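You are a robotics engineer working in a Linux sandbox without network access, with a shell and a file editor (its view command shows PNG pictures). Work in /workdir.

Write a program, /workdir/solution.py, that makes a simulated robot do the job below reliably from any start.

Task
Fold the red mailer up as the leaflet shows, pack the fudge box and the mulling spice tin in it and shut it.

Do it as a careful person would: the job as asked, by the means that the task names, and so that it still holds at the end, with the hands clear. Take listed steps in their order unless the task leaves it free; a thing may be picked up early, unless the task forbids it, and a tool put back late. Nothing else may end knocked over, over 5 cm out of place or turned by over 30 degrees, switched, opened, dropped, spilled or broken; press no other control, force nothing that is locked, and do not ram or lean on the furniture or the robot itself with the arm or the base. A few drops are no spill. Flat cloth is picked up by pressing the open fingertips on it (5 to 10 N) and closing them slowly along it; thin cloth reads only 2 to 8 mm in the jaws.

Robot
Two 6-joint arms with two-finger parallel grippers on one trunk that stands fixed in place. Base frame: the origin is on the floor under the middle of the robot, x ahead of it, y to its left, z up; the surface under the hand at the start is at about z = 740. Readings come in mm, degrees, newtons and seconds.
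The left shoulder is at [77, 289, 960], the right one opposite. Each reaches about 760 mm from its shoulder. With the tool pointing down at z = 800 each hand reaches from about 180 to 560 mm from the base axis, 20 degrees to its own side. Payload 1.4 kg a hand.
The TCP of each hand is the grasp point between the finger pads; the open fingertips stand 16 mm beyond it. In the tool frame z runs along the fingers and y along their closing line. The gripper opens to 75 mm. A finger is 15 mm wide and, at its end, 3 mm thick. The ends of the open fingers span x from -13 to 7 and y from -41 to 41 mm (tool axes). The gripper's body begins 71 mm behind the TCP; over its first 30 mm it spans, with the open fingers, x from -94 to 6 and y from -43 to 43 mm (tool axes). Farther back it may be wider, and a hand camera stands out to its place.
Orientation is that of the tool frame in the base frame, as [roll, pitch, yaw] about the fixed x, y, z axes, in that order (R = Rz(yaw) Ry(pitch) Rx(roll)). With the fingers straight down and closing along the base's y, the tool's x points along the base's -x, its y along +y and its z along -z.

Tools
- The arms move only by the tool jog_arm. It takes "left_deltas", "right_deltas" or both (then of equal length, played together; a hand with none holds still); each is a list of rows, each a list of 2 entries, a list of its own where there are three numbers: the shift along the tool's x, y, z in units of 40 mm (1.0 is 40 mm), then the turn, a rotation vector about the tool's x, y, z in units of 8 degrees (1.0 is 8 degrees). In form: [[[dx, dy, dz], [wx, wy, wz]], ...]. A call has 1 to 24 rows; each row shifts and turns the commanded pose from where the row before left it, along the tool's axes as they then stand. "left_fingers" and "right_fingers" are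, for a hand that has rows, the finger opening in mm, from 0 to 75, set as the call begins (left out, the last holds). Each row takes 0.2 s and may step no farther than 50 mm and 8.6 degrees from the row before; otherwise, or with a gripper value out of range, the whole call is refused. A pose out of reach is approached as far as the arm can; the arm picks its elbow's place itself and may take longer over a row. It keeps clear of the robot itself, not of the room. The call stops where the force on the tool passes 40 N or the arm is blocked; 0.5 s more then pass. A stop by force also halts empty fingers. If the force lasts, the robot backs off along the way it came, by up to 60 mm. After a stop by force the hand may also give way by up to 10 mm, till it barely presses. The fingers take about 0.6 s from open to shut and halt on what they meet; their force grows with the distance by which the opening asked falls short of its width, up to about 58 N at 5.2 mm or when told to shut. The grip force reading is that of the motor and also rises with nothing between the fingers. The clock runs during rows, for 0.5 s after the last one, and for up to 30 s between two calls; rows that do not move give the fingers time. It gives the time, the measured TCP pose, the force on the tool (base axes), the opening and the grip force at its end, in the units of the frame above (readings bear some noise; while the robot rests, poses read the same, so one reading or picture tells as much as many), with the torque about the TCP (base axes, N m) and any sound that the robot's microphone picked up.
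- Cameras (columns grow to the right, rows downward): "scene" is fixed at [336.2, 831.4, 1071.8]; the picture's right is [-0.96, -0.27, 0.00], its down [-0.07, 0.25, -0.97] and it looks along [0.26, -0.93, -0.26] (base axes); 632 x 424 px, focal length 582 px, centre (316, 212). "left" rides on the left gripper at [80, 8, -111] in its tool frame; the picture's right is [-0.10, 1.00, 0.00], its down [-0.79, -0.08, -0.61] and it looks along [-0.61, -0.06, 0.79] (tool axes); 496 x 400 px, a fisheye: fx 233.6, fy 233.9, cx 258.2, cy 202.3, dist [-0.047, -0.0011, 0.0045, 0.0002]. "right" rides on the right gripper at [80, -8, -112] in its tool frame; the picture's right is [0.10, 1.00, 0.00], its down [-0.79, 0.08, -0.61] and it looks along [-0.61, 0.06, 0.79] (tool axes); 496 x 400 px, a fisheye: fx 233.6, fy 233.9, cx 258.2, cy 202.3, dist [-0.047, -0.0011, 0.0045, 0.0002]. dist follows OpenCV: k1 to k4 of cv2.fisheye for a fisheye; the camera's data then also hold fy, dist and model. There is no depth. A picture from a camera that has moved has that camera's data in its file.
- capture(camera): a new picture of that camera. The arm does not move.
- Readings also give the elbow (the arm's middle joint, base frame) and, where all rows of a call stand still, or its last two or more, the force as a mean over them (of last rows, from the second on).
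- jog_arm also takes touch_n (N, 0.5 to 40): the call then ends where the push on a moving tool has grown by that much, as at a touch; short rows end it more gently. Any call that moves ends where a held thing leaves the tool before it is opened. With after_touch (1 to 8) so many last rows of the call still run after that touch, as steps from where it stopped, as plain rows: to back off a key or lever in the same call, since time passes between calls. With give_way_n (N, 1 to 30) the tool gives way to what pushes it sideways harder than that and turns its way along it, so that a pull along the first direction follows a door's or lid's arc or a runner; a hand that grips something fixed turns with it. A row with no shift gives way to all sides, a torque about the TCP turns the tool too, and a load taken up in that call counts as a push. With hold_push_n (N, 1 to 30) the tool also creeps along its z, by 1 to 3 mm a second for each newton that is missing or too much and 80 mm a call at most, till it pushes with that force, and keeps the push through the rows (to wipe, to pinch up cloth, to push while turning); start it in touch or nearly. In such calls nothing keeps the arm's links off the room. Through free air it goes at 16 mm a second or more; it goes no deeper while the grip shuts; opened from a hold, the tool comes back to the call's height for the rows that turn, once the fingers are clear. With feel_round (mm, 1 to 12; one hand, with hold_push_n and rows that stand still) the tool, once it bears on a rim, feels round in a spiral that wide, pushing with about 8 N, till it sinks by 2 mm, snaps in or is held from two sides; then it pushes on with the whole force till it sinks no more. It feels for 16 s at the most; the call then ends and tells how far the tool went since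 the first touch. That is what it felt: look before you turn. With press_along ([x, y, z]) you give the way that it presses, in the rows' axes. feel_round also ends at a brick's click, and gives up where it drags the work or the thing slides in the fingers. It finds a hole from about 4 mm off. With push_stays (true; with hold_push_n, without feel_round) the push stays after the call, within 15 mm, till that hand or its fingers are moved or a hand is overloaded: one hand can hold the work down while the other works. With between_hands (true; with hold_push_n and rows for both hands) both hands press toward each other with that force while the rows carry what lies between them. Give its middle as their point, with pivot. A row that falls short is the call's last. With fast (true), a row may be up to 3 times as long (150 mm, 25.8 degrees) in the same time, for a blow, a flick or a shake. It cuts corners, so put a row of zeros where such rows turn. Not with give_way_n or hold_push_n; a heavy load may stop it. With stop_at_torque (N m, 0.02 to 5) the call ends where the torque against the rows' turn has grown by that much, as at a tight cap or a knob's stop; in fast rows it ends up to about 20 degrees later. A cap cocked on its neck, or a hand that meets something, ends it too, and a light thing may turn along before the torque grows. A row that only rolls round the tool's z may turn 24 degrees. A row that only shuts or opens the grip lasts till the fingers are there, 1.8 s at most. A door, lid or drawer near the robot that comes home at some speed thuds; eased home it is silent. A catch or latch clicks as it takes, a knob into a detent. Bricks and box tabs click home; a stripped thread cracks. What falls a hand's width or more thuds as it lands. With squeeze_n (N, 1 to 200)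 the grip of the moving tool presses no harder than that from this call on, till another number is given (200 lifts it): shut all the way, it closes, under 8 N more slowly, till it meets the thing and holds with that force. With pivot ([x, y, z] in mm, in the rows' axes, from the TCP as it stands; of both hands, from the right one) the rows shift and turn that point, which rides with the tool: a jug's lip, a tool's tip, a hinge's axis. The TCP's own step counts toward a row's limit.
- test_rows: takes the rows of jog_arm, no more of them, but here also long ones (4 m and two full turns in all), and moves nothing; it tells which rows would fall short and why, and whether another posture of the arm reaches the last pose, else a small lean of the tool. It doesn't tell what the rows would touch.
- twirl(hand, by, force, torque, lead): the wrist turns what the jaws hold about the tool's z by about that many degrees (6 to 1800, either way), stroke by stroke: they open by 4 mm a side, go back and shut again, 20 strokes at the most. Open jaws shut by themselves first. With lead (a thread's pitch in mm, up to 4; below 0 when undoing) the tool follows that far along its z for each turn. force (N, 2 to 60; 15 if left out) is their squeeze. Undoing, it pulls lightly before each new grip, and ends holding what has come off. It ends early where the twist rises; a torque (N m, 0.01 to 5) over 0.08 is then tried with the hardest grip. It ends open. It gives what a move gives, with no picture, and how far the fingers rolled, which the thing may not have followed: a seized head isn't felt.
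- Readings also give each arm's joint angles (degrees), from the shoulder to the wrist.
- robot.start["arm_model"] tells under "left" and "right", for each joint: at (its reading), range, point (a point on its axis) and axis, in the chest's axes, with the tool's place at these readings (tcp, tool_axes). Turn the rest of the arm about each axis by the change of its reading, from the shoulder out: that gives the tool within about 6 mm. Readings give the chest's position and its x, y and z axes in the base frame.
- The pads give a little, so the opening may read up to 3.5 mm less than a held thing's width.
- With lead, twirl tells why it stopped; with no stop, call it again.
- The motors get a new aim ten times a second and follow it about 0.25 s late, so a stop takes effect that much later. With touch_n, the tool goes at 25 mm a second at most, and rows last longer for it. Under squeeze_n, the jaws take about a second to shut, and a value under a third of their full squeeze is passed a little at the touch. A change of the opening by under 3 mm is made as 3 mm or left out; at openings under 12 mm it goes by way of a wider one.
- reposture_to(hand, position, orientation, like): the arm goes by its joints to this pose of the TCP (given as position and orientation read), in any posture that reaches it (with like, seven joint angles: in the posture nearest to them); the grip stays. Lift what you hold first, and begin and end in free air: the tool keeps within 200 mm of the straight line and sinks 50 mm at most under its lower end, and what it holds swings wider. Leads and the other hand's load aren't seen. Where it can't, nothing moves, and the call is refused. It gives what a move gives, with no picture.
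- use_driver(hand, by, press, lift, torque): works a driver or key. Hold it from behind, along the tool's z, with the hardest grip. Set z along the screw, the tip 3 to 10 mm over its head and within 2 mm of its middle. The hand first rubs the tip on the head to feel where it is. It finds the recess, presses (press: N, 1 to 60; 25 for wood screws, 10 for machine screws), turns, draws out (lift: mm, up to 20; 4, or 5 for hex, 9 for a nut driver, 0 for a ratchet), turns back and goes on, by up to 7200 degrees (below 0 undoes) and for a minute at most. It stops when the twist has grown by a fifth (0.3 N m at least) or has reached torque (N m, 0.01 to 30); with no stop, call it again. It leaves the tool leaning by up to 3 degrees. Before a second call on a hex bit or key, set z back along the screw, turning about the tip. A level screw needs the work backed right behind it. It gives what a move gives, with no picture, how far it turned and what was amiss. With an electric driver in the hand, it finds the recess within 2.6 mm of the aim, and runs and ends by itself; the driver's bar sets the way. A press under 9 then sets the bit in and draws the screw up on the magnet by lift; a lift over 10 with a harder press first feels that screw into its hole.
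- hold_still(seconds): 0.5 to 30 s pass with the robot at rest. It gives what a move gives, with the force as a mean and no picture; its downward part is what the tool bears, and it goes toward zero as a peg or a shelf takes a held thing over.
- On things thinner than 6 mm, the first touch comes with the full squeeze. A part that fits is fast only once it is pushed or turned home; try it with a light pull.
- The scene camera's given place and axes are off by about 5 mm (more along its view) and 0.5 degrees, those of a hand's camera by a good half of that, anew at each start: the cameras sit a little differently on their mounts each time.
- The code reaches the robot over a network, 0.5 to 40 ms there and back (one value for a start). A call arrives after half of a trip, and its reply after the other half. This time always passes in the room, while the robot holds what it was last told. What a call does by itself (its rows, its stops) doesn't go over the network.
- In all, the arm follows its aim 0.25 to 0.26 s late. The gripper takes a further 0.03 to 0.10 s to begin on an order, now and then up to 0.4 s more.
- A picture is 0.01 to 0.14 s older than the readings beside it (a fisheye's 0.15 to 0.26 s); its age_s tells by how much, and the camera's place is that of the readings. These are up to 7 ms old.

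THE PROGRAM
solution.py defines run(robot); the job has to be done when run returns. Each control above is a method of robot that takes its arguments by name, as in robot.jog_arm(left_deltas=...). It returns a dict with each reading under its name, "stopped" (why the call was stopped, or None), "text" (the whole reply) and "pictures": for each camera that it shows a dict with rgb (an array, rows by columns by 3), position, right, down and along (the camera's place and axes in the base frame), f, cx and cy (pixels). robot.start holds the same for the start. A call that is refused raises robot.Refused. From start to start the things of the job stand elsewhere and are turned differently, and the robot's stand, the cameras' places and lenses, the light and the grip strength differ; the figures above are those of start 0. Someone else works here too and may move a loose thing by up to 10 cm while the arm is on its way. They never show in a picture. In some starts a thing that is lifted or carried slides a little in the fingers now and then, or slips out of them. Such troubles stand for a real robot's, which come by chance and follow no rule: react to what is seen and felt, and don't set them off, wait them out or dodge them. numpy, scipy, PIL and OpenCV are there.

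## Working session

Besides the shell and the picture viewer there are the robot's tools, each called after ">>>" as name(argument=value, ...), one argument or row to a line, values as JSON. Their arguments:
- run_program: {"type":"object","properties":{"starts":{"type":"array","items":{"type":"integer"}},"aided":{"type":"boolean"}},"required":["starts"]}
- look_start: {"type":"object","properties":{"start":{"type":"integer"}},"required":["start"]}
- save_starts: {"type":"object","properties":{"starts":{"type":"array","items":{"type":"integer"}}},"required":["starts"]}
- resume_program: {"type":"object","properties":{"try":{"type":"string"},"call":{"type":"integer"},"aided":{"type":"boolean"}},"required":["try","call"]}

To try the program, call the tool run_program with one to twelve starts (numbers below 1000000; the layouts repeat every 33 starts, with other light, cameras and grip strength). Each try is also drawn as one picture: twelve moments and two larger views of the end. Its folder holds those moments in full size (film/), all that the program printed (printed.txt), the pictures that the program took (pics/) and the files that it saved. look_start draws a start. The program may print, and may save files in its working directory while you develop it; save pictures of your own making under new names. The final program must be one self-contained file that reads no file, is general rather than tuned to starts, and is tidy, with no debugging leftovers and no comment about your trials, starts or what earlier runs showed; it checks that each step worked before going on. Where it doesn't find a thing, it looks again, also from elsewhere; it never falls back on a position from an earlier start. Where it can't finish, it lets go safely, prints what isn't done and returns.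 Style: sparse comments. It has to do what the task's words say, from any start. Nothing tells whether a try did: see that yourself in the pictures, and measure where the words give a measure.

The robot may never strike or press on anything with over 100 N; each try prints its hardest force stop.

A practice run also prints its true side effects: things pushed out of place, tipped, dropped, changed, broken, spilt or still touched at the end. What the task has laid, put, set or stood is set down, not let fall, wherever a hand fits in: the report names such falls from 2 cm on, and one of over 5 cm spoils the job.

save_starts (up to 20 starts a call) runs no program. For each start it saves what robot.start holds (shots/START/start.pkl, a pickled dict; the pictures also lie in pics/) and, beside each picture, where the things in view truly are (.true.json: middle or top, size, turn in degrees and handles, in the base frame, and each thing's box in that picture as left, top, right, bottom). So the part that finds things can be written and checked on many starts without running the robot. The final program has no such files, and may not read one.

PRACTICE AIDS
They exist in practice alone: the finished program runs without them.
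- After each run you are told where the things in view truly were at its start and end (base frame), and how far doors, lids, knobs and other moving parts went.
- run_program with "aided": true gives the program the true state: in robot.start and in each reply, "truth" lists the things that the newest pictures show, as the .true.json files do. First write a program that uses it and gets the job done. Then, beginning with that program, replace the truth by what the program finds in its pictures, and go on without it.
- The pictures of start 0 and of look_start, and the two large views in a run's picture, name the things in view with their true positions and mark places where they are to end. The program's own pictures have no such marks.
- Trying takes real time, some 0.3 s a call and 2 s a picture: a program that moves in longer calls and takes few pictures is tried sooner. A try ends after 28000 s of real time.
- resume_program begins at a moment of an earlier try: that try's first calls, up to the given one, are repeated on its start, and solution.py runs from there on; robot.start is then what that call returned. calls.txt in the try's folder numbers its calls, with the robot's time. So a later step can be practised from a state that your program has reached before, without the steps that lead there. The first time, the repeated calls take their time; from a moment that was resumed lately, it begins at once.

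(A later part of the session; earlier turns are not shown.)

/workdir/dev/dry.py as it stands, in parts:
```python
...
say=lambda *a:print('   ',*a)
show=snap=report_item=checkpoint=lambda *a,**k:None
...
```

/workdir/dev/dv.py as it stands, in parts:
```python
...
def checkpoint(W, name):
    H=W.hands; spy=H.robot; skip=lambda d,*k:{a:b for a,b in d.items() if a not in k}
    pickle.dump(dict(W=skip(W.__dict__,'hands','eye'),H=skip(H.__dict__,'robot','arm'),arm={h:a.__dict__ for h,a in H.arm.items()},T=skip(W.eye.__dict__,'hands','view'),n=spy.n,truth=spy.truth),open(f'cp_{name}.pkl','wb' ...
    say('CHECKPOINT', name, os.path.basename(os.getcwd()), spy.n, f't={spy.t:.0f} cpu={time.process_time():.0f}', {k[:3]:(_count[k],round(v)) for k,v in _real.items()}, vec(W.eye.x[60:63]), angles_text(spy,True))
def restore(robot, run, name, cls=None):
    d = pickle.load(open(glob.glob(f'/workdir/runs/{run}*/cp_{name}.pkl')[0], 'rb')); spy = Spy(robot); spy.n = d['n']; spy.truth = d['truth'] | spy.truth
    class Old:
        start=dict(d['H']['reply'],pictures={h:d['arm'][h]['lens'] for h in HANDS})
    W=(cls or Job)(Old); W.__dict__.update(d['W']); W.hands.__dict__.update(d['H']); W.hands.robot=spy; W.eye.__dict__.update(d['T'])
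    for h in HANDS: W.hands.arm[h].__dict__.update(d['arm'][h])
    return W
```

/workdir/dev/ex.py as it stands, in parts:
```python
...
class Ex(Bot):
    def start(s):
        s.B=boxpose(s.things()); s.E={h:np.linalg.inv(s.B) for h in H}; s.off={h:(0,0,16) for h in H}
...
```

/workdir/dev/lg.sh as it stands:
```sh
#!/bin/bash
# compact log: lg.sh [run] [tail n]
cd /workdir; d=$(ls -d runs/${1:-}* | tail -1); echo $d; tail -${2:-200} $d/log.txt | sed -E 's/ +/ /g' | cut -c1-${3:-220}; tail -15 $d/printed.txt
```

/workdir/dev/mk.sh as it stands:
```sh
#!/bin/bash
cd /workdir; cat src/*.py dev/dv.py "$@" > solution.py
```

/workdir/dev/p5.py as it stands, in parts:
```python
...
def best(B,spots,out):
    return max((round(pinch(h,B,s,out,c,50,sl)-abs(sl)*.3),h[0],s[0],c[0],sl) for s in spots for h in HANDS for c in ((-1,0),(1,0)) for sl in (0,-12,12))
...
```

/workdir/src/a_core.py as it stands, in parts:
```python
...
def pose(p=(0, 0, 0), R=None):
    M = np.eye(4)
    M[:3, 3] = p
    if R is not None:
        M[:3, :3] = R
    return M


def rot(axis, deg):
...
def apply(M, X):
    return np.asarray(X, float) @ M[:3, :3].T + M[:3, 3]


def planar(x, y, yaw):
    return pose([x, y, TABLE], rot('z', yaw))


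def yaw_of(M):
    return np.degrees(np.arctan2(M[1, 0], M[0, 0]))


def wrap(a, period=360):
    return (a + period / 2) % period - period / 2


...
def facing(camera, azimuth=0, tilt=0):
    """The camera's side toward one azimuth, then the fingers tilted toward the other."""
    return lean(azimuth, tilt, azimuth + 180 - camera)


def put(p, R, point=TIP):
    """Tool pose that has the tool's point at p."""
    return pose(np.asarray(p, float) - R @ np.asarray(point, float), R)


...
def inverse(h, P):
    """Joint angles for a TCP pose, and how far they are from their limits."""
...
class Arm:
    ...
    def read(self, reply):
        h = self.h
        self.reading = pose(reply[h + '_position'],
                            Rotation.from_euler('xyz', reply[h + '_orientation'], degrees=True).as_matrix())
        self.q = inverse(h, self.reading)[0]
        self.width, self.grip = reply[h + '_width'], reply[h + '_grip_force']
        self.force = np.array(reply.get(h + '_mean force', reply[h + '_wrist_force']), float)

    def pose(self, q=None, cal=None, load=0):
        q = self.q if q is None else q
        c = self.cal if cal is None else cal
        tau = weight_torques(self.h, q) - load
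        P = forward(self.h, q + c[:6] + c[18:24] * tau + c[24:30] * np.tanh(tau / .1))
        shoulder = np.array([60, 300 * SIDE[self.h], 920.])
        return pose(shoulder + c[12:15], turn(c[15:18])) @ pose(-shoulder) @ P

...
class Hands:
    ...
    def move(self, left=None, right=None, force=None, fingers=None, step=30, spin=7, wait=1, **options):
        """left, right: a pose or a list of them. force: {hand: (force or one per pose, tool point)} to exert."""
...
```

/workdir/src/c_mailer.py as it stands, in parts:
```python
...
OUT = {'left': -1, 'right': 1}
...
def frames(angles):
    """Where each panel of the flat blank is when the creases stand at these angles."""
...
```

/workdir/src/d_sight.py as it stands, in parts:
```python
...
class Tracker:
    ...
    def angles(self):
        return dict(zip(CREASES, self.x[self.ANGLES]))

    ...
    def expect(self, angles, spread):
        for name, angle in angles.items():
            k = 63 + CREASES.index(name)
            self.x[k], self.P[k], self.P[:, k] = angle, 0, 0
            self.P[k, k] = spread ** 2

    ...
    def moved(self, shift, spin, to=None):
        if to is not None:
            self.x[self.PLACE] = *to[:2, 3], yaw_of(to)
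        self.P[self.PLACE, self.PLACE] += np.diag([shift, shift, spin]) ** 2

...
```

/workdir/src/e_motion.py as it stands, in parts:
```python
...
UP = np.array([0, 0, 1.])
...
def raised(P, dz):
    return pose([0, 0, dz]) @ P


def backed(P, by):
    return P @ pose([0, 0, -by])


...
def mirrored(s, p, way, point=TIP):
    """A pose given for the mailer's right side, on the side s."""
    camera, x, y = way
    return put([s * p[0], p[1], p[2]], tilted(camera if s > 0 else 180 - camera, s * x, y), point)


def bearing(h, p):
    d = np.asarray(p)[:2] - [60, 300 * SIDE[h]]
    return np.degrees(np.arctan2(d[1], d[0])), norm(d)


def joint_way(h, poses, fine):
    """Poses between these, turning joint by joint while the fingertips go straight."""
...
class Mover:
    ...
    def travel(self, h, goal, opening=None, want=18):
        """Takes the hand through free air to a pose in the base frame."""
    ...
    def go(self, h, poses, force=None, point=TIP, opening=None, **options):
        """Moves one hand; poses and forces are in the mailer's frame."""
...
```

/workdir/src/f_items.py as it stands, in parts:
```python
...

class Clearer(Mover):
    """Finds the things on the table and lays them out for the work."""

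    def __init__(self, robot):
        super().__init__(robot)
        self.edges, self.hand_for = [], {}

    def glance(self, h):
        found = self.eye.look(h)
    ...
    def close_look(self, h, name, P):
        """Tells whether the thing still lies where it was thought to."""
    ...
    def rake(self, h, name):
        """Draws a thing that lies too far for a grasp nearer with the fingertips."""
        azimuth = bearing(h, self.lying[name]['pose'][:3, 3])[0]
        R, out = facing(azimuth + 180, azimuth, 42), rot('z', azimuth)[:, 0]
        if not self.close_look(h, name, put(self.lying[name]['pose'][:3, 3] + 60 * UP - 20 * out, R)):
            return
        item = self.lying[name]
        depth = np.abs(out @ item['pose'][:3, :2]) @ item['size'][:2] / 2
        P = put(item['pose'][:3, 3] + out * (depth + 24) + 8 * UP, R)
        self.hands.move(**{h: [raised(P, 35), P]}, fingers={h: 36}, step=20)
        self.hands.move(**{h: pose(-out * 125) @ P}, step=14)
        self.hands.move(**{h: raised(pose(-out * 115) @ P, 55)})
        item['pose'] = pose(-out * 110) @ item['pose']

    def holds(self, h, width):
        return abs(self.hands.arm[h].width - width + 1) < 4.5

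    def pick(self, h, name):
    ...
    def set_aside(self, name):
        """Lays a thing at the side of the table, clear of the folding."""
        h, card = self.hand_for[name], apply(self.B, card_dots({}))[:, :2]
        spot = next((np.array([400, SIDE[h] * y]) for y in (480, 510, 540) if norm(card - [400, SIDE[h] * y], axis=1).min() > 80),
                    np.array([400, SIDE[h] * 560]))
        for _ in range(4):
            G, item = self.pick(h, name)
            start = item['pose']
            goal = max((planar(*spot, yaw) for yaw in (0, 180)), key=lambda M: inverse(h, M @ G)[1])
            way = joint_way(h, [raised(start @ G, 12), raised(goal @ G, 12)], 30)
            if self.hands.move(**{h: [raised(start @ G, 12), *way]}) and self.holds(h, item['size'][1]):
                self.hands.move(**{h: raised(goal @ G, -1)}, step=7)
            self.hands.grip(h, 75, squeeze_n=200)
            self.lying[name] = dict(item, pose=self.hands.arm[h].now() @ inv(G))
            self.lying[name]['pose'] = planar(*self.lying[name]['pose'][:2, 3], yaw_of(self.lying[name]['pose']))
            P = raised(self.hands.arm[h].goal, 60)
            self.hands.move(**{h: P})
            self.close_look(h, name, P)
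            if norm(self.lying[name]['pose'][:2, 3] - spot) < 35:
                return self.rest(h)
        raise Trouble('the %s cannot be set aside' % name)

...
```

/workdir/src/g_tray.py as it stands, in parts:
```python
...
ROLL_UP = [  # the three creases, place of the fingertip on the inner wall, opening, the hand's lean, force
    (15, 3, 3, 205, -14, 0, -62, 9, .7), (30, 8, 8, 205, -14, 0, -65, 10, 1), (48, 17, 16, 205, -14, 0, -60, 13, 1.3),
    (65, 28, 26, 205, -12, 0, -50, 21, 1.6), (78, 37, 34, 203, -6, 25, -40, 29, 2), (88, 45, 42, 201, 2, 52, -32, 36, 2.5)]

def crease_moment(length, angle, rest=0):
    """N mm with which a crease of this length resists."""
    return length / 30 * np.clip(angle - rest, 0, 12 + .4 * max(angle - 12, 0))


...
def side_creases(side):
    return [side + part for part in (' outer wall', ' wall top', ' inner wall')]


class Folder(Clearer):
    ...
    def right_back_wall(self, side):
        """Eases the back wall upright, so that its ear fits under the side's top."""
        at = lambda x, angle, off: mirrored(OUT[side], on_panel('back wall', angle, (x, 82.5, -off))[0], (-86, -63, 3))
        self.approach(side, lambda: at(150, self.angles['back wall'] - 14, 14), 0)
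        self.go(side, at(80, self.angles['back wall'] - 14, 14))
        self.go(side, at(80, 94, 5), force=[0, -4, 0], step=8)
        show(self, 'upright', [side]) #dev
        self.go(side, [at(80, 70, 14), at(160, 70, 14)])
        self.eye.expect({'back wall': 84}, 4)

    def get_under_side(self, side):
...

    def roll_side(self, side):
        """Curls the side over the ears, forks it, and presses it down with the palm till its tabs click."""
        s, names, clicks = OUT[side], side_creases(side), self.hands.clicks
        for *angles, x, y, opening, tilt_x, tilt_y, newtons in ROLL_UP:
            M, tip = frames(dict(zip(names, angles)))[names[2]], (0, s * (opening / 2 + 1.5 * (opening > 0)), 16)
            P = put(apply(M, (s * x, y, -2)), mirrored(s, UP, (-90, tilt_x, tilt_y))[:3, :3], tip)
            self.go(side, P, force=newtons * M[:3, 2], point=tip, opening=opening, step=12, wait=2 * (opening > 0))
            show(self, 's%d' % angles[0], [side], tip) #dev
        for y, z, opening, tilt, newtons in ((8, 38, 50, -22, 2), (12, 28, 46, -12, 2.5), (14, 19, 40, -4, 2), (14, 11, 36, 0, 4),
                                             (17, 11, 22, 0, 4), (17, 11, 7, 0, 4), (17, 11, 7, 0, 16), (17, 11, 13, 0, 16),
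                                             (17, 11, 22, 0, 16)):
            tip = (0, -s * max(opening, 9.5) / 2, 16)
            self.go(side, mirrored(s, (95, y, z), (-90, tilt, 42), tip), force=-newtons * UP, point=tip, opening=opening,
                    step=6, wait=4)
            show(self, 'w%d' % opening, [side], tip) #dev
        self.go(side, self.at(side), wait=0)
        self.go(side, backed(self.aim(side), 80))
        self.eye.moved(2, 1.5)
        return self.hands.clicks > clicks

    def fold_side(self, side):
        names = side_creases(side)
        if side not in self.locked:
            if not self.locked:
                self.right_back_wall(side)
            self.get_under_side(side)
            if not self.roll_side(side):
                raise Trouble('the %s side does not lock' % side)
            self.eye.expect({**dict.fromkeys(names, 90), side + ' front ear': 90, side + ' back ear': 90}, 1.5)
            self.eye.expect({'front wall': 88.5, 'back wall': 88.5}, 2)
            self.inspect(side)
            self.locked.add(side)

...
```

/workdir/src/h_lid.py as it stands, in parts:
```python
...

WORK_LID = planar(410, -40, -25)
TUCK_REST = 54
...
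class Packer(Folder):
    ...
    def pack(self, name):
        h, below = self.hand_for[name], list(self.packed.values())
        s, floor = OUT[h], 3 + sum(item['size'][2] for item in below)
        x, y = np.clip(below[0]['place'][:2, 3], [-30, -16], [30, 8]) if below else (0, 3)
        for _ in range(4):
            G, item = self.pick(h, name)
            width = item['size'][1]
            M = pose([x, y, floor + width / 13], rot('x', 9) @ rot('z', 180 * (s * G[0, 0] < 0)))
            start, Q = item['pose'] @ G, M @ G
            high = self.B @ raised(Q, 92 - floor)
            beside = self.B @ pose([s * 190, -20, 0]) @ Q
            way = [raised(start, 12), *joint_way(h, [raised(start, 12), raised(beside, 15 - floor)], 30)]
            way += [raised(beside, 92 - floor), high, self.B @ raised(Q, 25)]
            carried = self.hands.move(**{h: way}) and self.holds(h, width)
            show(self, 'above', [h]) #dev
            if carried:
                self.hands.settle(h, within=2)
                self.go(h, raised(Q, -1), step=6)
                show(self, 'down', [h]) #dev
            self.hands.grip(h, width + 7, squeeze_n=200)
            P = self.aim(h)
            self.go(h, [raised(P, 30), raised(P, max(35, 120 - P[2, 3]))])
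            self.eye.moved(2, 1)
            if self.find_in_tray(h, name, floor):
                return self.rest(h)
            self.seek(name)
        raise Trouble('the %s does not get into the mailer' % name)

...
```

```bash
cd /workdir; python - <<'EOF'
p='/workdir/src/f_items.py'; s=open(p).read()
def rep(a,b):
    global s
    assert s.count(a)==1,(s.count(a),a); s=s.replace(a,b)
rep('''class Clearer(Mover):''','''def level_way(h, G, start, spot, yaws):
    """Poses that carry a thing just over the table to a spot, turned to whichever yaw suits the arm best."""
    ways = []
    for yaw, round_about in product(yaws, (0, 360)):
        by = wrap(yaw - yaw_of(start))
        by -= np.sign(by) * round_about
        way = [raised(planar(*(start[:2, 3] + (spot - start[:2, 3]) * t), yaw_of(start) + by * t * t) @ G, 12)
               for t in np.linspace(0, 1, 12)]
        ways.append((min(min(inverse(h, P)[1] for P in way[2:]), 25) - abs(by) / 100, way))
    return max(ways, key=lambda way: way[0])[1]


class Clearer(Mover):''')
rep('''            start = item['pose']
            goal = max((planar(*spot, yaw) for yaw in (0, 180)), key=lambda M: inverse(h, M @ G)[1])
            way = joint_way(h, [raised(start @ G, 12), raised(goal @ G, 12)], 30)
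            if self.hands.move(**{h: [raised(start @ G, 12), *way]}) and self.holds(h, item['size'][1]):
                self.hands.move(**{h: raised(goal @ G, -1)}, step=7)
''','''            way = level_way(h, G, item['pose'], spot, (0, 180))
            if self.hands.move(**{h: way}) and self.holds(h, item['size'][1]):
                self.hands.move(**{h: raised(way[-1], -13)}, step=7)
''')
old=s[s.index("        azimuth = bearing(h, self.lying[name]['pose'][:3, 3])[0]"):s.index("    def holds(")]
rep(old,'''        azimuth = bearing(h, self.lying[name]['pose'][:3, 3])[0]
        out = rot('z', azimuth)[:, 0]
        if not self.close_look(h, name, put(self.lying[name]['pose'][:3, 3] + 70 * UP - 40 * out, facing(azimuth + 180, azimuth, 44))):
            return
        item = self.lying[name]
        depth = (np.array(item['size'][:2]) / 2 / (np.abs(out @ item['pose'][:3, :2]) + 1e-6)).min()
        P = max((put(item['pose'][:3, 3] + out * (depth + 22) + 9 * UP, facing(azimuth + camera, azimuth, tilt))
                 for camera, tilt in ((180, 42), (125, 48), (-125, 48), (100, 52), (-100, 52))),
                key=lambda P: min(inverse(h, raised(P, 25))[1], 4))
        self.travel(h, raised(pose(-out * 50) @ P, 45), 0)
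        self.hands.move(**{h: [raised(P, 25), P, pose(-out * 125) @ P]}, step=14)
        self.hands.move(**{h: raised(pose(-out * 115) @ P, 55)})
        item['pose'] = pose(-out * 110) @ item['pose']

''')
open(p,'w').write(s)
p='/workdir/src/h_lid.py'; s=open(p).read()
rep("WORK_LID = planar(410, -40, -25)","WORK_LID = planar(410, -60, -15)")
rep('''            start, Q = item['pose'] @ G, M @ G
            high = self.B @ raised(Q, 92 - floor)
            beside = self.B @ pose([s * 190, -20, 0]) @ Q
            way = [raised(start, 12), *joint_way(h, [raised(start, 12), raised(beside, 15 - floor)], 30)]
            way += [raised(beside, 92 - floor), high, self.B @ raised(Q, 25)]
''','''            Q, beside = M @ G, self.B @ pose([s * 200 - x, -20, 0]) @ M
            way = level_way(h, G, item['pose'], beside[:2, 3], [yaw_of(beside)])
            way += [raised(beside @ G, 88 - floor), self.B @ raised(Q, 88 - floor), self.B @ raised(Q, 25)]
''')
open(p,'w').write(s)
EOF
timeout 560 python dev/dry.py -1 11 18 20 24 28 29 2>&1 | grep -v "^    drag" | cut -c1-200;  timeout 500 python dev/dry.py 2 | tail -6
cat > dev/e41.py <<'EOF'
Job=Packer
STEPS='lift_front_wall fold_back_wall fold_front_wall fold_right_ears fold_left_ears fold_left_side fold_right_side pack_both fold_tuck fold_wings turn_for_shutting shut'.split()
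def go_on(robot,run,name,until=None):
    W=restore(robot,run,name)
    try:
        for n in STEPS[STEPS.index(name)+1 if name in STEPS else 0:]:
            getattr(W,n)(); checkpoint(W,n)
            if n==until: break
    except Exception: say(traceback.format_exc()[-900:])
    return W
EOF
echo "def run(robot): go_on(robot,'065','fold_front_wall')" > dev/r.py; dev/mk.sh dev/e41.py dev/r.py
```

```text
start 11 [434. -18.  97.]
 self.hands.move(**{h: way}) and self.holds(h, item['size'][1]):
       ~~~~~~~~~~~~~~~^^^^^^^^^^^^
  File "src/a_core.py", line 338, in move
    aims[h], heading[h] = self.aims_for(h, poses[h], pushes, point)
                          ~~~~~~~~~~~~~^^^^^^^^^^^^^^^^^^^^^^^^^^^^
  File "/workdir/dev/dry.py", line 54, in aims_for
    def aims_for(self,h,poses,pushes,point): self.arm[h].drag*=0; return _aims(self,h,poses,0*pushes,point)
                                                                         ~~~~~^^^^^^^^^^^^^^^^^^^^^^^^^^^^^
  File "src/a_core.py", line 364, in aims_for
    raise Trouble('a pose is out of the %s arm\'s reach' % h)
Trouble: a pose is out of the left arm's reach

t=42 n=14 pics=10 cpu=1 {'joint': (10, 'close_look:109')}
start 18 [416.  15. 114.]
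t=96 n=42 pics=16 cpu=2 {'joint': (3, 'drag:216')}
start 20 [ 409.   15. -121.]
t=114 n=52 pics=19 cpu=2 {'joint': (8, 'close_look:109')}
start 24 [ 369.   59. -117.]
t=116 n=52 pics=19 cpu=2 {'joint': (9, 'survey:63')}
start 28 [ 391.  -90. -112.]
t=108 n=48 pics=18 cpu=2 {}
start 29 [555.  67.  75.]
t=111 n=50 pics=17 cpu=2 {'joint': (8, 'close_look:109')}
pack_both t=438 n=229 pics=52 cpu=10 {}
fold_tuck t=463 n=239 pics=54 cpu=10 {'joint': (7, 'take:187')}
fold_wings t=551 n=291 pics=59 cpu=13 {'joint': (8, 'overfold_wing:106')}
turn_for_shutting t=570 n=300 pics=60 cpu=13 {}
    look right ['lid', 'tuck flap'] promise 4.8
shut t=606 n=323 pics=63 cpu=18 {}
```

>>> resume_program(
  try="065_start2",
  call=153,
  aided=true,
)

```text
start 2: the program ran to its end; ended at 412 s after 85 calls; force stops 0; side effects: gift box front is still touched; gift box left roll is still touched; gift box left inner is still touched; picture: runs/066_start2/film.png
truly, at the start (base frame, mm): red mailer middle [394.0, 55.0, 741.0], turned -88.0 degrees; fudge box middle [485.0, 322.0, 749.0], turned 28.0 degrees; red mailer inside top [398.0, 55.0, 743.0], turned -88.0 degrees; mulling spice tin middle [320.0, -296.0, 749.0], turned -126.0 degrees; red mailer right front ear middle [312.0, -63.0, 741.0], turned to -0.0 degrees (shut 90.0, open 0.0); red mailer right inner wall middle [402.0, -139.0, 741.0], turned to 0.0 degrees (shut 90.0, open 0.0); red mailer right wall top middle [401.0, -105.0, 741.0], turned to 0.0 degrees (shut 90.0, open 0.0); red mailer right outer wall middle [399.0, -70.0, 741.0], turned to -0.0 degrees (shut 90.0, open 0.0); red mailer front wall middle [306.0, 51.0, 741.0], turned to 0.0 degrees (shut 90.0, open 0.0); red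 mailer right back ear middle [485.0, -56.0, 741.0], turned to 0.0 degrees (shut 90.0, open 0.0); red mailer back wall middle [482.0, 59.0, 741.0], turned to -0.0 degrees (shut 90.0, open 0.0); red mailer right lid wing middle [573.0, -43.0, 741.0], turned to 0.0 degrees (shut 90.0, open 0.0); red mailer left front ear middle [303.0, 166.0, 741.0], turned to -0.0 degrees (shut 90.0, open 0.0); red mailer left outer wall middle [389.0, 180.0, 741.0], turned to -0.0 degrees (shut 90.0, open 0.0); red mailer lid middle [568.0, 62.0, 741.0], turned to -0.0 degrees (shut 90.0, open 0.0); red mailer left inner wall middle [386.0, 249.0, 741.0], turned to 0.0 degrees (shut 90.0, open 0.0)
truly, at the end (base frame, mm): red mailer middle [428.0, -3.0, 741.0], turned -88.0 degrees; fudge box middle [407.0, 480.0, 749.0], turned 0.0 degrees; mulling spice tin middle [404.0, -480.0, 749.0], turned 179.0 degrees; red mailer front wall middle [372.0, -5.0, 773.0], turned to 91.2 degrees (shut 90.0, open 0.0); red mailer left wall top middle [425.0, 90.0, 807.0], turned to 41.9 degrees (shut 90.0, open 0.0); red mailer right front ear middle [400.0, -94.0, 771.0], turned to 89.7 degrees (shut 90.0, open 0.0); red mailer left front ear middle [394.0, 86.0, 771.0], turned to 89.5 degrees (shut 90.0, open 0.0); red mailer left inner wall middle [426.0, 59.0, 798.0], turned to 71.3 degrees (shut 90.0, open 0.0); red mailer left outer wall middle [425.0, 91.0, 773.0], turned to 88.3 degrees (shut 90.0, open 0.0); red mailer left back ear middle [463.0, 88.0, 776.0], turned to 89.1 degrees (shut 90.0, open 0.0); red mailer right back ear middle [469.0, -95.0, 776.0], turned to 82.7 degrees (shut 90.0, open 0.0); red mailer right outer wall middle [432.0, -128.0, 742.0], turned to 0.4 degrees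 (shut 90.0, open 0.0); red mailer back wall middle [490.0, -1.0, 773.0], turned to 78.9 degrees (shut 90.0, open 0.0); red mailer right wall top middle [433.0, -163.0, 742.0], turned to 0.8 degrees (shut 90.0, open 0.0); red mailer left lid wing middle [504.0, 105.0, 857.0], turned to -0.0 degrees (shut 90.0, open 0.0); red mailer lid middle [507.0, -1.0, 857.0], turned to -0.5 degrees (shut 90.0, open 0.0)
truly, parts that move: red mailer right front ear turns from 90 (shut) to 0 (open) degrees: -0 at the start, -9.5 to 172 on the way, 89.7 at the end; red mailer right inner wall turns from 90 (shut) to 0 (open) degrees: 0 at the start, 0 to 0.9 on the way, 0.8 at the end; red mailer right wall top turns from 90 (shut) to 0 (open) degrees: 0 at the start, 0 to 1.1 on the way, 0.8 at the end; red mailer right outer wall turns from 90 (shut) to 0 (open) degrees: -0 at the start, -0 to 4.6 on the way, 0.4 at the end; red mailer front wall turns from 90 (shut) to 0 (open) degrees: 0 at the start, 0 to 142.1 on the way, 91.2 at the end; red mailer right back ear turns from 90 (shut) to 0 (open) degrees: 0 at the start, -14.1 to 160.4 on the way, 82.7 at the end; red mailer back wall turns from 90 (shut) to 0 (open) degrees: -0 at the start, -0 to 143.7 on the way, 78.9 at the end; red mailer right lid wing turns from 90 (shut) to 0 (open) degrees: 0 at the start, 0 to 0.1 on the way, 0 at the end
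```

```bash
cd /workdir; dev/lg.sh 066 300 170 | sed -E 's/ w0.0 g4[45]//g'
```

```text
runs/066_start2
[156] look r ok 142/3/220 s8 d[0.8 0.3 0.9 0.2 0.2 -0.4] | [2.5 0.2 0.0]
[158] took r:[19 -62 35] e[-1 2 -2] w2.4 g27 | B=80 F=77 lbe=-2 rbe=-2 | [2.5 0.9 -0.1]
[160] held r:[22 -64 35] e[2 -1 -2] f[0 0 -6] w2.4 g27 | B=78 F=80 | [6.5 -1.1 -0.5]
[166] look l ok 167/13/237 s3 d[-0.8 0.2 -1.2 0.0 0.7 -0.2] | [1.9 2.6 0.1]
[168] took l:[-39 -62 36] e[1 2 0] w2.7 g29 | | [2.6 -0.2 0.0]
[170] held l:[-39 -57 37] e[1 2 0] f[0 0 -6] w2.7 g29 | F=85 | [0.6 4.2 0.6]
[172] look r ok 238/3/297 s3 d[0.9 -3.9 -2.7 -0.6 -0.2 0.2] | [0.6 2.7 -0.1]
[173] ear r:[47 54 37] e[-10 16 13] f[-1 3 -1] w0.0 g40 | B=63 rbe=160 | [0.7 2.5 -0.3]
[176] look r ok 279/19/314 s9 d[0.4 -0.1 0.0 0.1 0.4 0.1] rbe=84~1(83) | [-0.1 0.8 0.0]
[178] look r ok 270/1/295 s5 d[-0.1 0.0 -0.1 -0.1 -0.1 0.1] | [0.4 0.9 -0.1]
[179] ear r:[53 -45 38] e[-4 -8 -1] f[-1 -3 0] w0.0 g40 | rbe=83 rfe=172 | [0.2 0.9 -0.1]
[181] look r ok 271/0/274 s2 d[-0.4 0.4 0.6 0.0 0.1 0.0] rfe=90~1(90) | [0.1 1.4 0.0]
CHECKPOINT fold_right_ears 066_start2 181 t=318 cpu=5 {'jog': (22, 135), 'cap': (6, 6)} [432 0 -90] B=63 F=85 lbe=-2 rbe=83 rfe=90
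[187] look r ok 267/2/280 s5 d[-0.9 -0.6 -1.4 -0.1 -0.3 0.0] | [1.8 2.0 -0.2]
[189] look r ok 225/15/267 s3 d[-0.7 0.2 0.1 -0.1 0.1 -0.1] | [1.9 1.9 -0.1]
[193] took r:[40 -63 38] e[0 1 1] w2.7 g29 | F=78 | [1.8 1.6 -0.2]
[194] held r:[41 -59 39] e[1 0 2] f[0 0 -6] w2.7 g29 | F=86 | [2.7 -0.1 -0.2]
[196] look l ok 243/10/281 s5 d[1.3 2.3 -2.1 -0.2 0.0 0.0] | [0.0 0.7 -0.2]
[197] ear l:[-53 51 30] e[4 7 2] f[1 2 -1] | lbe=159 | [0.0 0.8 -0.2]
[200] look l ok 323/5/366 s4 d[-0.7 -0.4 1.0 0.4 -0.1 0.2] lbe=82~1(82) | [1.7 0.4 -0.6]
[202] look l ok 270/2/305 s8 d[0.0 -0.3 0.0 0.0 0.3 -0.1] | [1.3 1.1 -0.4]
[203] ear l:[-52 -43 38] e[5 -8 1] f[1 -3 0] | lbe=82 lfe=172 | [1.4 1.4 -0.6]
[205] look l ok 257/4/283 s1 d[0.1 -0.9 -0.9 0.1 -0.1 0.1] lfe=89~1(90) | [1.4 0.0 -0.7]
CHECKPOINT fold_left_ears 066_start2 205 t=365 cpu=8 {'jog': (40, 240), 'cap': (12, 12)} [431 0 -89] B=63 F=86 lbe=82 lfe=90 rbe=83 rfe=90
[206] held r:[40 -59 39] e[0 0 2] f[0 0 -6] w2.7 g29 | | [1.4 0.0 -0.7]
[207] held r:[40 -57 39] e[0 0 2] f[0 0 -6] w2.7 g29 | F=90 | [1.4 0.0 -0.7]
travel left lack 0 ends 36 6
[209] look l ok 244/8/276 s3 d[-0.2 0.0 -0.1 -0.1 0.0 0.0] | [1.4 0.1 -0.6]
[211] upright l:[-83 57 18] e[-3 -4 -10] f[0 -4 0] | B=92 F=92 | [-0.3 -5.0 1.8] tilt2
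[214] look l BAD 145/92/285 s5 B=81~4(81) | [-0.3 -4.2 1.6]
[214] look l ok 249/13/282 s3 d[4.8 14.3 11.2 2.0 -1.1 0.7] lfe=90~4(90) lbe=86~2(82) rfe=90~4(90) rbe=84~4(83) | [1.0 -0.7 -0.7]
[216] look l ok 252/16/287 s2 d[0.3 -0.2 0.1 0.0 0.0 0.1] lfe=90~4(90) lbe=86~1(82) rfe=90~4(90) rbe=83~4(83) | [1.2 -0.8 -0.6]
[217] tipped l:[-257 -15 29] e[1 -1 1] r:[43 -56 44] e[-1 -2 0] f[0 0 -4] w2.7 g29 | B=81 F=91 ro=5 | [3.8 0.7 -1.6] tilt5
[221] look l ok 224/5/274 s14 d[0.2 -3.9 -7.1 -1.2 0.7 -0.3] lfe=90~4(90) lbe=85~1(82) rfe=90~4(90) rbe=83~4(83) | [0.4 1.5 -0.5]
[222] s15 l:[-202 -18 29] e[-1 -4 -2] f[0 0 1] | li=7 lo=12 lt=7 ro=1 | [0.4 1.5 -0.5]
[223] s30 l:[-184 -15 63] e[1 -1 -2] f[1 0 1] | lo=29 | [0.5 1.8 -0.6]
[224] s48 l:[-148 -14 95] e[1 0 -1] f[1 0 0] | lo=56 | [0.5 1.7 -0.6]
[225] s65 l:[-103 -14 102] e[-1 -2 -2] f[1 0 -1] | B=79 lbe=88 lo=83 | [0.5 1.5 -0.6]
[226] s78 l:[-75 -12 86] e[-4 -6 -7] f[1 0 -2] w25.1 | lbe=91 li=13 lo=90 lt=39 | [0.5 1.7 -0.7]
[227] s88 l:[-54 -3 71] e[0 -5 -5] f[0 0 -2] w52.1 | lbe=95 li=22 lt=69 | [0.5 1.7 -0.7]
[228] w50 l:[-96 10 38] e[-1 2 0] f[0 0 -2] w49.1 | li=40 lt=73 | [0.5 1.7 -0.6]
[229] w46 l:[-97 12 27] e[-2 0 -1] f[0 0 -2] w44.3 | li=68 lt=69 | [0.5 1.8 -0.7]
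[230] w40 l:[-97 12 15] e[-2 -2 -4] f[0 0 -2] w38.1 | lbe=89 li=86 lo=88 lt=66 | [0.4 1.8 -0.7]
[231] w36 l:[-97 10 12] e[-2 -4 1] f[0 0 -4] w35.6 | lbe=93 li=90 lo=90 | [0.4 1.8 -0.6]
[232] w22 l:[-98 12 13] e[-3 -5 2] f[0 0 -4] w22.1 g4 | B=81 lbe=91 li=102 | [0.5 1.7 -0.7]
[233] w7 l:[-98 12 12] e[-3 -5 1] f[0 0 -4] w8.9 g23 | li=112 lt=67 | [0.5 1.7 -0.6]
[234] w7 l:[-96 11 11] e[-1 -6 0] f[0 0 -16] w8.9 g22 | | [0.5 1.8 -0.6]
[235] w13 l:[-96 12 11] e[-1 -5 0] f[0 0 -16] w12.7 | li=107 lt=70 | [0.5 1.8 -0.7]
[236] w22 l:[-94 10 10] e[1 -7 -1] f[0 0 -16] w21.9 | | [0.5 1.8 -0.7]
Traceback (most recent call last):
 File "solution.py", line 2039, in go_on
 getattr(W,n)(); checkpoint(W,n)
 ~~~~~~~~~~~~^^
 File "solution.py", line 1735, in fold_left_side
 self.fold_side('left')
 ~~~~~~~~~~~~~~^^^^^^^^
 File "solution.py", line 1706, in fold_side
 raise Trouble('the %s side does not lock' % side)
<run_path>.Trouble: the left side does not lock
```

```bash
cd /workdir; for r in 048 049 050; do echo == $r; grep -E "^\[[0-9]+\] (s78|s88|z[0-9]+|w[0-9]+|F[0-9]+|away|upright)|click" runs/${r}_start2/log.txt | sed -E 's/ +/ /g; s/ (L|lw|rw|T)=[-0-9.?]+//g' | cut -c1-210 | tail -14; done
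```

```text
== 048
[209] s78 r:[76.4 -9.3 90.4] e[ 5.4 -3.3 -2.5] f[-1. -0. -1.7] w24.8 g0 | B=80.6 F=88.2 lbe=-4.0? lo=0.8 lt=1.3 rbe=91.0 rfe=93.6 ri=12.3 ro=90.5 rt=28.2 | [-0.1 0. 0.1] 0.0 0
[210] s88 r:[53.5 -2.2 74.5] e[ 0.2 -4.2 -1.7] f[-0.2 0. -2.5] w52.1 g1 | B=81.0 F=88.2 lbe=-4.0? lo=0.8 lt=1.3 rbe=91.0 rfe=93.6 ri=31.0 ro=90.4 rt=57.7 | [-0.2 -0. 0.1] 0.0 0
[211] z38 r:[94.7 9.1 40.2] e[-0.3 1.1 2.2] f[ 0. 0. -2.] w49.1 g0 | B=81.7 F=88.2 lbe=-4.0? lo=0.8 lt=1.3 rbe=92.9 rfe=93.6 ri=39.2 ro=90.5 rt=71.4 | [-0.1 0.1 0.1] 0.0 0
[212] z28 r:[94.3 9.8 27.3] e[-0.7 -2.2 -0.7] f[ 0. 0. -2.5] w46.2 g0 | B=82.3 F=88.2 lbe=-4.0? lo=0.8 lt=1.3 rbe=92.4 rfe=93.6 ri=54.7 ro=89.6 rt=79.3 | [-0.2 0.1 0.1] 0.0 0
[213] z19 r:[94.1 10.8 17.2] e[-0.9 -3.2 -1.8] f[ 0. 0. -2.] w40.5 g0 | B=82.5 F=88.2 lbe=-4.0? lo=0.8 lt=1.3 rbe=89.2 rfe=91.6 ri=69.0 ro=88.4 rt=80.1 | [-0.3 0.1 0.1] 0.0 0
[214] z11 r:[94.7 9.3 11.3] e[-0.3 -4.7 0.3] f[ 0. 0. -4.] w35.9 g2 | B=82.7 F=88.2 lbe=-4.0 lo=0.8 lt=1.3 rbe=91.8 rfe=91.3 ri=74.4 ro=89.7 rt=80.4 | [-0.3 0.1 0.1] 1.0 0
[216] w26 r:[94.3 11.3 11.3] e[-0.7 -2.7 0.3] f[ 0. 0. -12.] w26.2 g4 | B=83.5 F=88.3 lbe=-4.0 lo=0.8 lt=1.3 rbe=92.4 rfe=93.5 ri=78.0 ro=90.3 rt=86.0 | [-0.1 0.1 0.1] 1.0 0
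[217] w17 r:[92.3 10.7 12.3] e[-2.7 -3.3 1.3] f[ 0. 0. -12.] w19.7 g26 | B=83.2 F=88.3 lbe=-4.0 lo=0.8 lt=1.3 rbe=89.6 rfe=92.0 ri=92.1 ro=89.9 rt=77.1 | [-0.3 0.1 0.1] 1.0 0
[218] w9 r:[92.8 10.7 13.2] e[-2.2 -3.3 2.2] f[ 0. 0. -12.] w10.0 g23 | B=83.1 F=88.7 lbe=-4.0 lo=0.8 lt=1.3 rbe=90.3 rfe=90.8 ri=110.0 ro=90.4 rt=68.7 | [-0.3 0. 0.1] 1.0 0
[219] F17 r:[92.6 9.4 12.9] e[-2.4 -4.6 1.9] f[ 0. 0. -17.] w10.0 g23 | B=83.1 F=88.7 lbe=-4.0 lo=0.8 lt=1.3 rbe=90.4 rfe=90.7 ri=110.1 ro=90.4 rt=68.7 | [-0.3 0.1 0.1] 1.0 0
[220] F22 r:[95.2 6.1 6.7] e[ 0.2 -7.9 -4.3] f[ 0. 0. -22.] w8.9 g58 | B=83.1 F=88.3 lbe=-4.0 lo=0.7 lt=1.3 rbe=89.6 rfe=89.5 ri=100.8 ro=89.9 rt=79.6 | [-0.3 0.1 0.1] 0.0 0
[223] away l:[-37.5 -56.7 39.3] e[-0.1 -0.4 0. ] f[0. 0. 0.] w2.4 g58 r:[ 91.9 -45.3 64.2] e[ 1.9 -6.5 -3.9] f[0. 0. 0.] w25.7 g0 | B=83.1 F=88.0 lbe=-4.0 lo=0.7 lt=1.3 rbe=89.5 rfe=89.5 ri=100.3 ro=89.6 rt=78.
== 049
[226] F6 r:[92.4 1.9 7.8] e[ 2.4 -12.1 -4.2] f[ 0. 0. -6.] w25.7 g1 | B=83.2 F=87.9 lbe=-4.0 lo=0.7 lt=1.3 rbe=90.0 rfe=89.5 ri=99.5 ro=89.8 rt=79.7 | [-0.4 0.2 0.2] 0.0 0
 ! 227 ['heard: click, click']
[227] F10 r:[91.6 2.7 8.1] e[ 1.6 -11.3 -3.9] f[ 0. 0. -10.] w25.7 g1 | B=83.2 F=87.8 lbe=-4.0 lo=0.7 lt=1.3 rbe=90.4 rfe=89.6 ri=99.4 ro=90.0 rt=79.9 | [-0.4 0.2 0.2] 0.0 0
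[228] F14 r:[91.8 2. 7.8] e[ 1.8 -12. -4.2] f[ 0. 0. -14.] w25.4 g0 | B=87.7 F=87.8 lbe=-4.0 lo=0.7 lt=1.3 rbe=89.7 rfe=89.7 ri=99.4 ro=90.2 rt=79.9 | [-0.4 0.3 0.3] 0.0 0
[229] F18 r:[92.3 1.2 5.6] e[ 2.3 -12.8 -6.4] f[ 0. 0. -18.] w25.7 g0 | B=87.8 F=87.8 lbe=-4.0 lo=0.7 lt=1.3 rbe=90.0 rfe=90.0 ri=99.3 ro=90.4 rt=79.9 | [-0.5 0.3 0.3] 0.0 0
[230] F22 r:[93.9 -0.5 3.5] e[ 3.9 -14.5 -8.5] f[ 0. 0. -22.] w25.7 g0 | B=87.8 F=87.8 lbe=-4.0 lo=0.7 lt=1.3 rbe=90.0 rfe=90.0 ri=99.3 ro=90.4 rt=79.9 | [-0.5 0.3 0.3] 0.0 0
[231] F26 r:[94. -0.7 4.1] e[ 4. -14.7 -7.9] f[ 0. 0. -26.] w25.7 g0 | B=87.8 F=87.8 lbe=-4.0 lo=0.7 lt=1.3 rbe=90.0 rfe=90.0 ri=99.3 ro=90.4 rt=79.9 | [-0.5 0.3 0.3] 0.0 0
[232] F30 r:[92. 1.4 7. ] e[0. 0. 0.] f[0. 0. 0.] w25.7 g0 | B=87.9 F=87.9 lbe=-4.0 lo=0.7 lt=1.3 rbe=89.5 rfe=89.5 ri=99.3 ro=89.6 rt=79.9 | [-0.4 1.2 0.5] 1.0 0
[234] away l:[-36.1 -60.2 39.2] e[ 1.4 -2.7 -0. ] f[0. 0. 0.] w2.4 g58 r:[ 95.2 -49. 59. ] e[ 3.8 -2.5 -5.9] f[0. 0. 0.] w25.7 g0 | B=87.9 F=88.4 lbe=-4.0 lo=0.7 lt=1.3 rbe=89.5 rfe=89.5 ri=99.3 ro=89.6 rt=79.9
== 050
[287] s78 l:[-72.9 -11.5 90.2] e[-1.8 -5.5 -2.7] f[ 1. 0. -1.7] w24.8 g0 | B=88.1? F=89.6 lbe=90.1 lfe=90.0 li=12.5 lo=90.4 lt=33.7 rbe=89.8 rfe=89.8 ri=100.9 ro=90.3 rt=79.5 | [0.1 0.1 0.2] 0.0 0
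[288] s88 l:[-53.3 -5.3 69.9] e[ 0.1 -7.3 -6.3] f[ 0.2 0. -2.5] w52.1 g0 | B=88.1? F=89.6 lbe=89.8 lfe=90.0 li=9.4 lo=90.3 lt=82.1 rbe=89.8 rfe=89.8 ri=100.9 ro=90.3 rt=79.5 | [0.1 0.1 0.1] 0.0 0
[289] z38 l:[-94.5 3.3 35.4] e[ 0.5 -4.7 -2.6] f[ 0. 0. -2.] w49.1 g0 | B=88.1? F=89.6 lbe=90.0 lfe=90.0 li=13.1 lo=90.4 lt=99.4 rbe=89.8 rfe=89.8 ri=100.9 ro=90.3 rt=79.5 | [0.1 0.1 0.1] 0.0 0
[290] z28 l:[-94.8 6.1 24.3] e[ 0.2 -5.9 -3.7] f[ 0. 0. -2.5] w47.2 g0 | B=88.1 F=89.6 lbe=89.9 lfe=89.9 li=34.7 lo=90.4 lt=99.2 rbe=89.8 rfe=89.8 ri=100.9 ro=90.3 rt=79.5 | [0.2 0.2 0.1] 0.0 0
[291] z19 l:[-93.8 8.8 15. ] e[ 1.2 -5.2 -4. ] f[ 0. 0. -2.] w40.2 g0 | B=88.1 F=89.6 lbe=89.9 lfe=89.9 li=49.0 lo=90.3 lt=99.2 rbe=89.8 rfe=89.8 ri=100.9 ro=90.3 rt=79.5 | [0.3 0.2 0.1] 0.0 0
[292] z11 l:[-96.1 7.5 9.6] e[-1.1 -6.5 -1.4] f[ 0. 0. -4.] w36.7 g1 | B=88.1 F=89.6 lbe=89.4 lfe=89.5 li=58.4 lo=89.1 lt=98.0 rbe=89.8 rfe=89.8 ri=100.9 ro=90.3 rt=79.5 | [0.4 0.2 0.1] 0.0 0
[293] w22 l:[-94.2 9.1 9.7] e[ 0.8 -7.9 -1.3] f[ 0. 0. -4.] w23.5 g18 | B=88.1 F=89.6 lbe=89.5 lfe=90.0 li=81.0 lo=89.4 lt=84.8 rbe=89.8 rfe=89.8 ri=100.8 ro=90.3 rt=79.5 | [ 0.8 0.4 -0. ] 0.0 0
[294] w7 l:[-95.1 9.6 10.8] e[-0.1 -7.4 -0.2] f[ 0. 0. -4.] w8.9 g25 | B=87.6 F=89.6 lbe=89.5 lfe=89.5 li=107.3 lo=89.9 lt=72.9 rbe=89.8 rfe=89.8 ri=100.8 ro=90.3 rt=79.5 | [ 1.4 0.6 -0.1] 0.0 0
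[295] w7 l:[-92.6 9.5 11.4] e[ 2.4 -7.5 0.4] f[ 0. 0. -16.] w8.9 g24 | B=87.6 F=89.6 lbe=89.5 lfe=89.5 li=106.4 lo=89.8 lt=73.8 rbe=89.8 rfe=89.8 ri=100.8 ro=90.3 rt=79.5 | [ 1.4 0.6 -0.1] 0.0 0
 ! 296 ['heard: click, click']
[296] w13 l:[-90.6 8.7 9.7] e[ 4.4 -8.3 -1.3] f[ 0. 0. -16.] w12.7 g0 | B=88.6 F=89.6 lbe=89.5 lfe=89.5 li=89.3 lo=89.6 lt=90.0 rbe=89.8 rfe=89.8 ri=100.8 ro=90.3 rt=79.5 | [ 1.4 0.6 -0.1] 0.0 0
[297] w22 l:[-90.8 8.3 9.1] e[ 4.2 -8.7 -1.9] f[ 0. 0. -16.] w21.9 g1 | B=88.8 F=89.6 lbe=89.5 lfe=89.5 li=89.3 lo=89.6 lt=90.1 rbe=89.8 rfe=89.8 ri=100.8 ro=90.3 rt=79.5 | [ 1.4 0.6 -0.1] 0.0 0
[299] away l:[-82.4 -41.4 67.7] e[ 0.7 -2.4 -0.1] f[0. 0. 0.] w21.9 g0 r:[91.4 -1.3 23.9] e[ 2.5 0.7 -0.5] f[ 0. 0. -9.] w8.9 g33 | B=88.8? F=89.6 lbe=89.5 lfe=89.5 li=89.4 lo=89.6 lt=89.9 rbe=89.8 rfe=89.8 ri=
```

View /workdir/runs/066_start2/film.png

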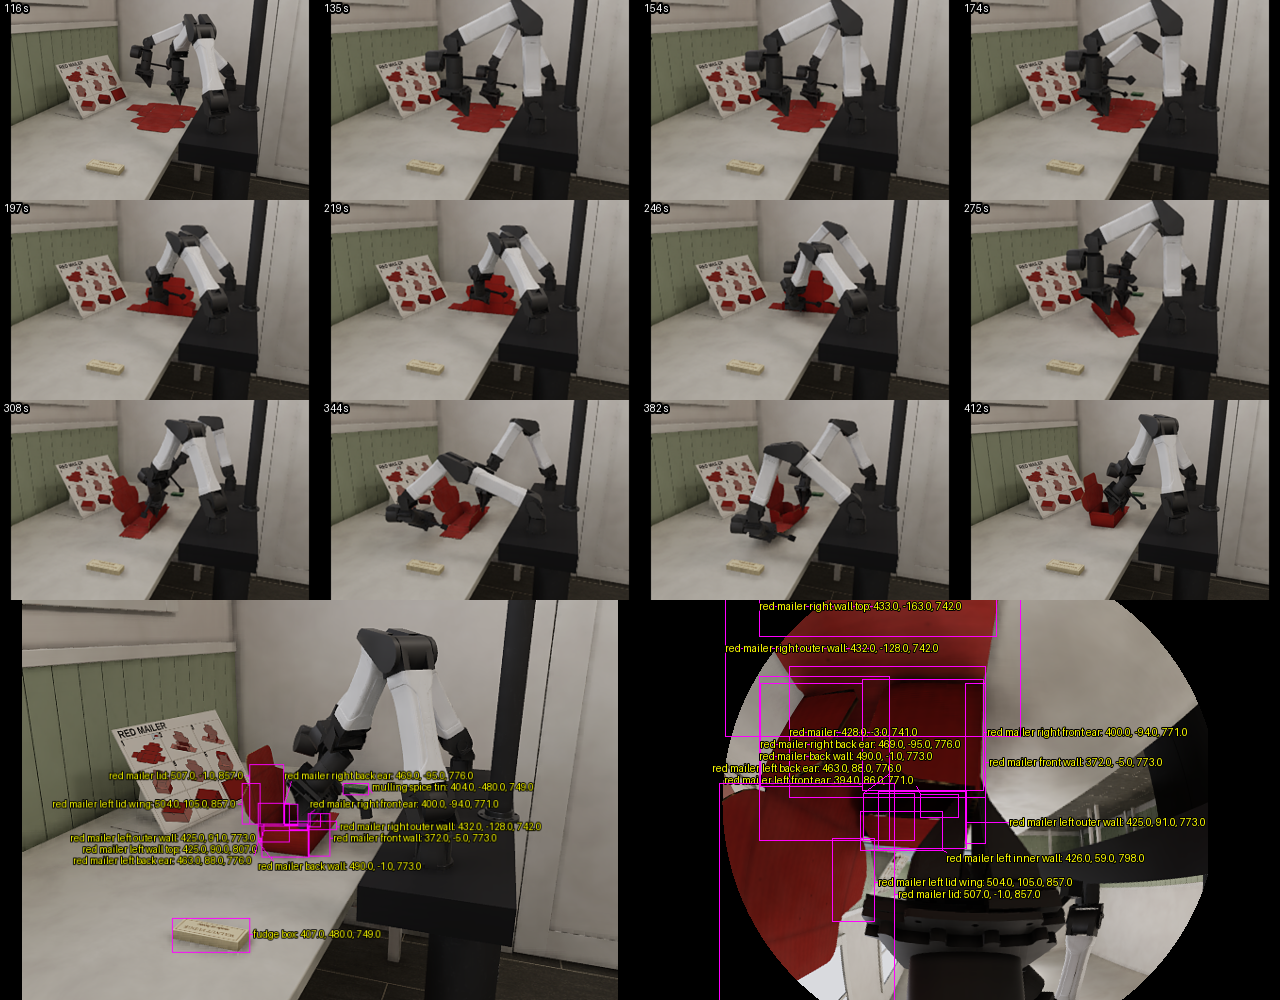

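```bash
cd /workdir
python - <<'EOF'
p='/workdir/src/g_tray.py'; s=open(p).read()
def rep(a,b):
    global s
    assert s.count(a)==1,(s.count(a),a); s=s.replace(a,b)
old=s[s.index("    def roll_side("):s.index("    def fold_side(")]
rep(old,'''    def curl_side(self, side):
        """Curls the side over the ears and ends with the fingers astride it."""
        s, names = OUT[side], side_creases(side)
        for *angles, x, y, opening, tilt_x, tilt_y, newtons in ROLL_UP:
            M, tip = frames(dict(zip(names, angles)))[names[2]], (0, s * (opening / 2 + 1.5 * (opening > 0)), 16)
            P = put(apply(M, (s * x, y, -2)), mirrored(s, UP, (-90, tilt_x, tilt_y))[:3, :3], tip)
            self.go(side, P, force=newtons * M[:3, 2], point=tip, opening=opening, step=12, wait=2 * (opening > 0))
            show(self, 's%d' % angles[0], [side], tip) #dev
        for y, z, opening, tilt in ((10, 38, 50, -22), (14, 28, 46, -12), (17, 19, 40, -4)):
            tip = (0, -s * opening / 2, 16)
            self.go(side, mirrored(s, (95, y, z), (-90, tilt, 42), tip), force=-2 * UP, point=tip, opening=opening, step=6)
            show(self, 'z%d' % z, [side], tip) #dev

    def lock_side(self, side):
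        """The jaws bring the tabs over their slots and the palm presses them in; tells whether they clicked."""
        s, clicks = OUT[side], self.hands.clicks
        for opening, squeeze, newtons in LOCKING:
            P = mirrored(s, (95, 18, 11), (-90, 0, 42), (0, -s * max(opening, 9.5) / 2, 16))
            self.go(side, P, force=-newtons * UP, point=PALM, opening=opening, squeeze_n=squeeze, step=6, wait=4)
            show(self, 'w%d/%d' % (opening, squeeze), [side]) #dev
            if self.hands.clicks > clicks:
                break
        P = mirrored(s, (90, 18, 11), (-90, 0, 42))
        self.go(side, P, force=-12 * UP, point=PALM, opening=24, squeeze_n=200, wait=2)
        show(self, 'open', [side]) #dev
        self.go(side, [P, backed(P, 80)])
        self.eye.moved(2, 1.5)
        return self.hands.clicks > clicks

''')
rep("""            if not self.roll_side(side):
""","""            self.curl_side(side)
            checkpoint(self, side + '_curled') #dev
            if not self.lock_side(side):
""")
rep('''

def crease_moment(''','''LOCKING = [  # opening, squeeze, push of the palm
    (36, 200, 9), (22, 200, 3), (0, 20, 3), (0, 5, 3), (0, 5, 12), (0, 5, 19), (0, 3, 24), (13, 200, 20), (0, 16, 14), (0, 4, 22),
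    (18, 200, 16), (0, 30, 4), (0, 7, 14), (0, 4, 25)]
PALM = (6, 0, -63)


def crease_moment(''')
rep("""        self.eye.expect({'back wall': 84}, 4)
""","""        self.eye.expect({'back wall': 83}, 4)
        self.eye.moved(4, 2)
""")
open(p,'w').write(s)
EOF
echo "def run(robot): go_on(robot,'066','fold_left_ears')" > dev/r.py; dev/mk.sh dev/e41.py dev/r.py
```

```text
(no output)
```

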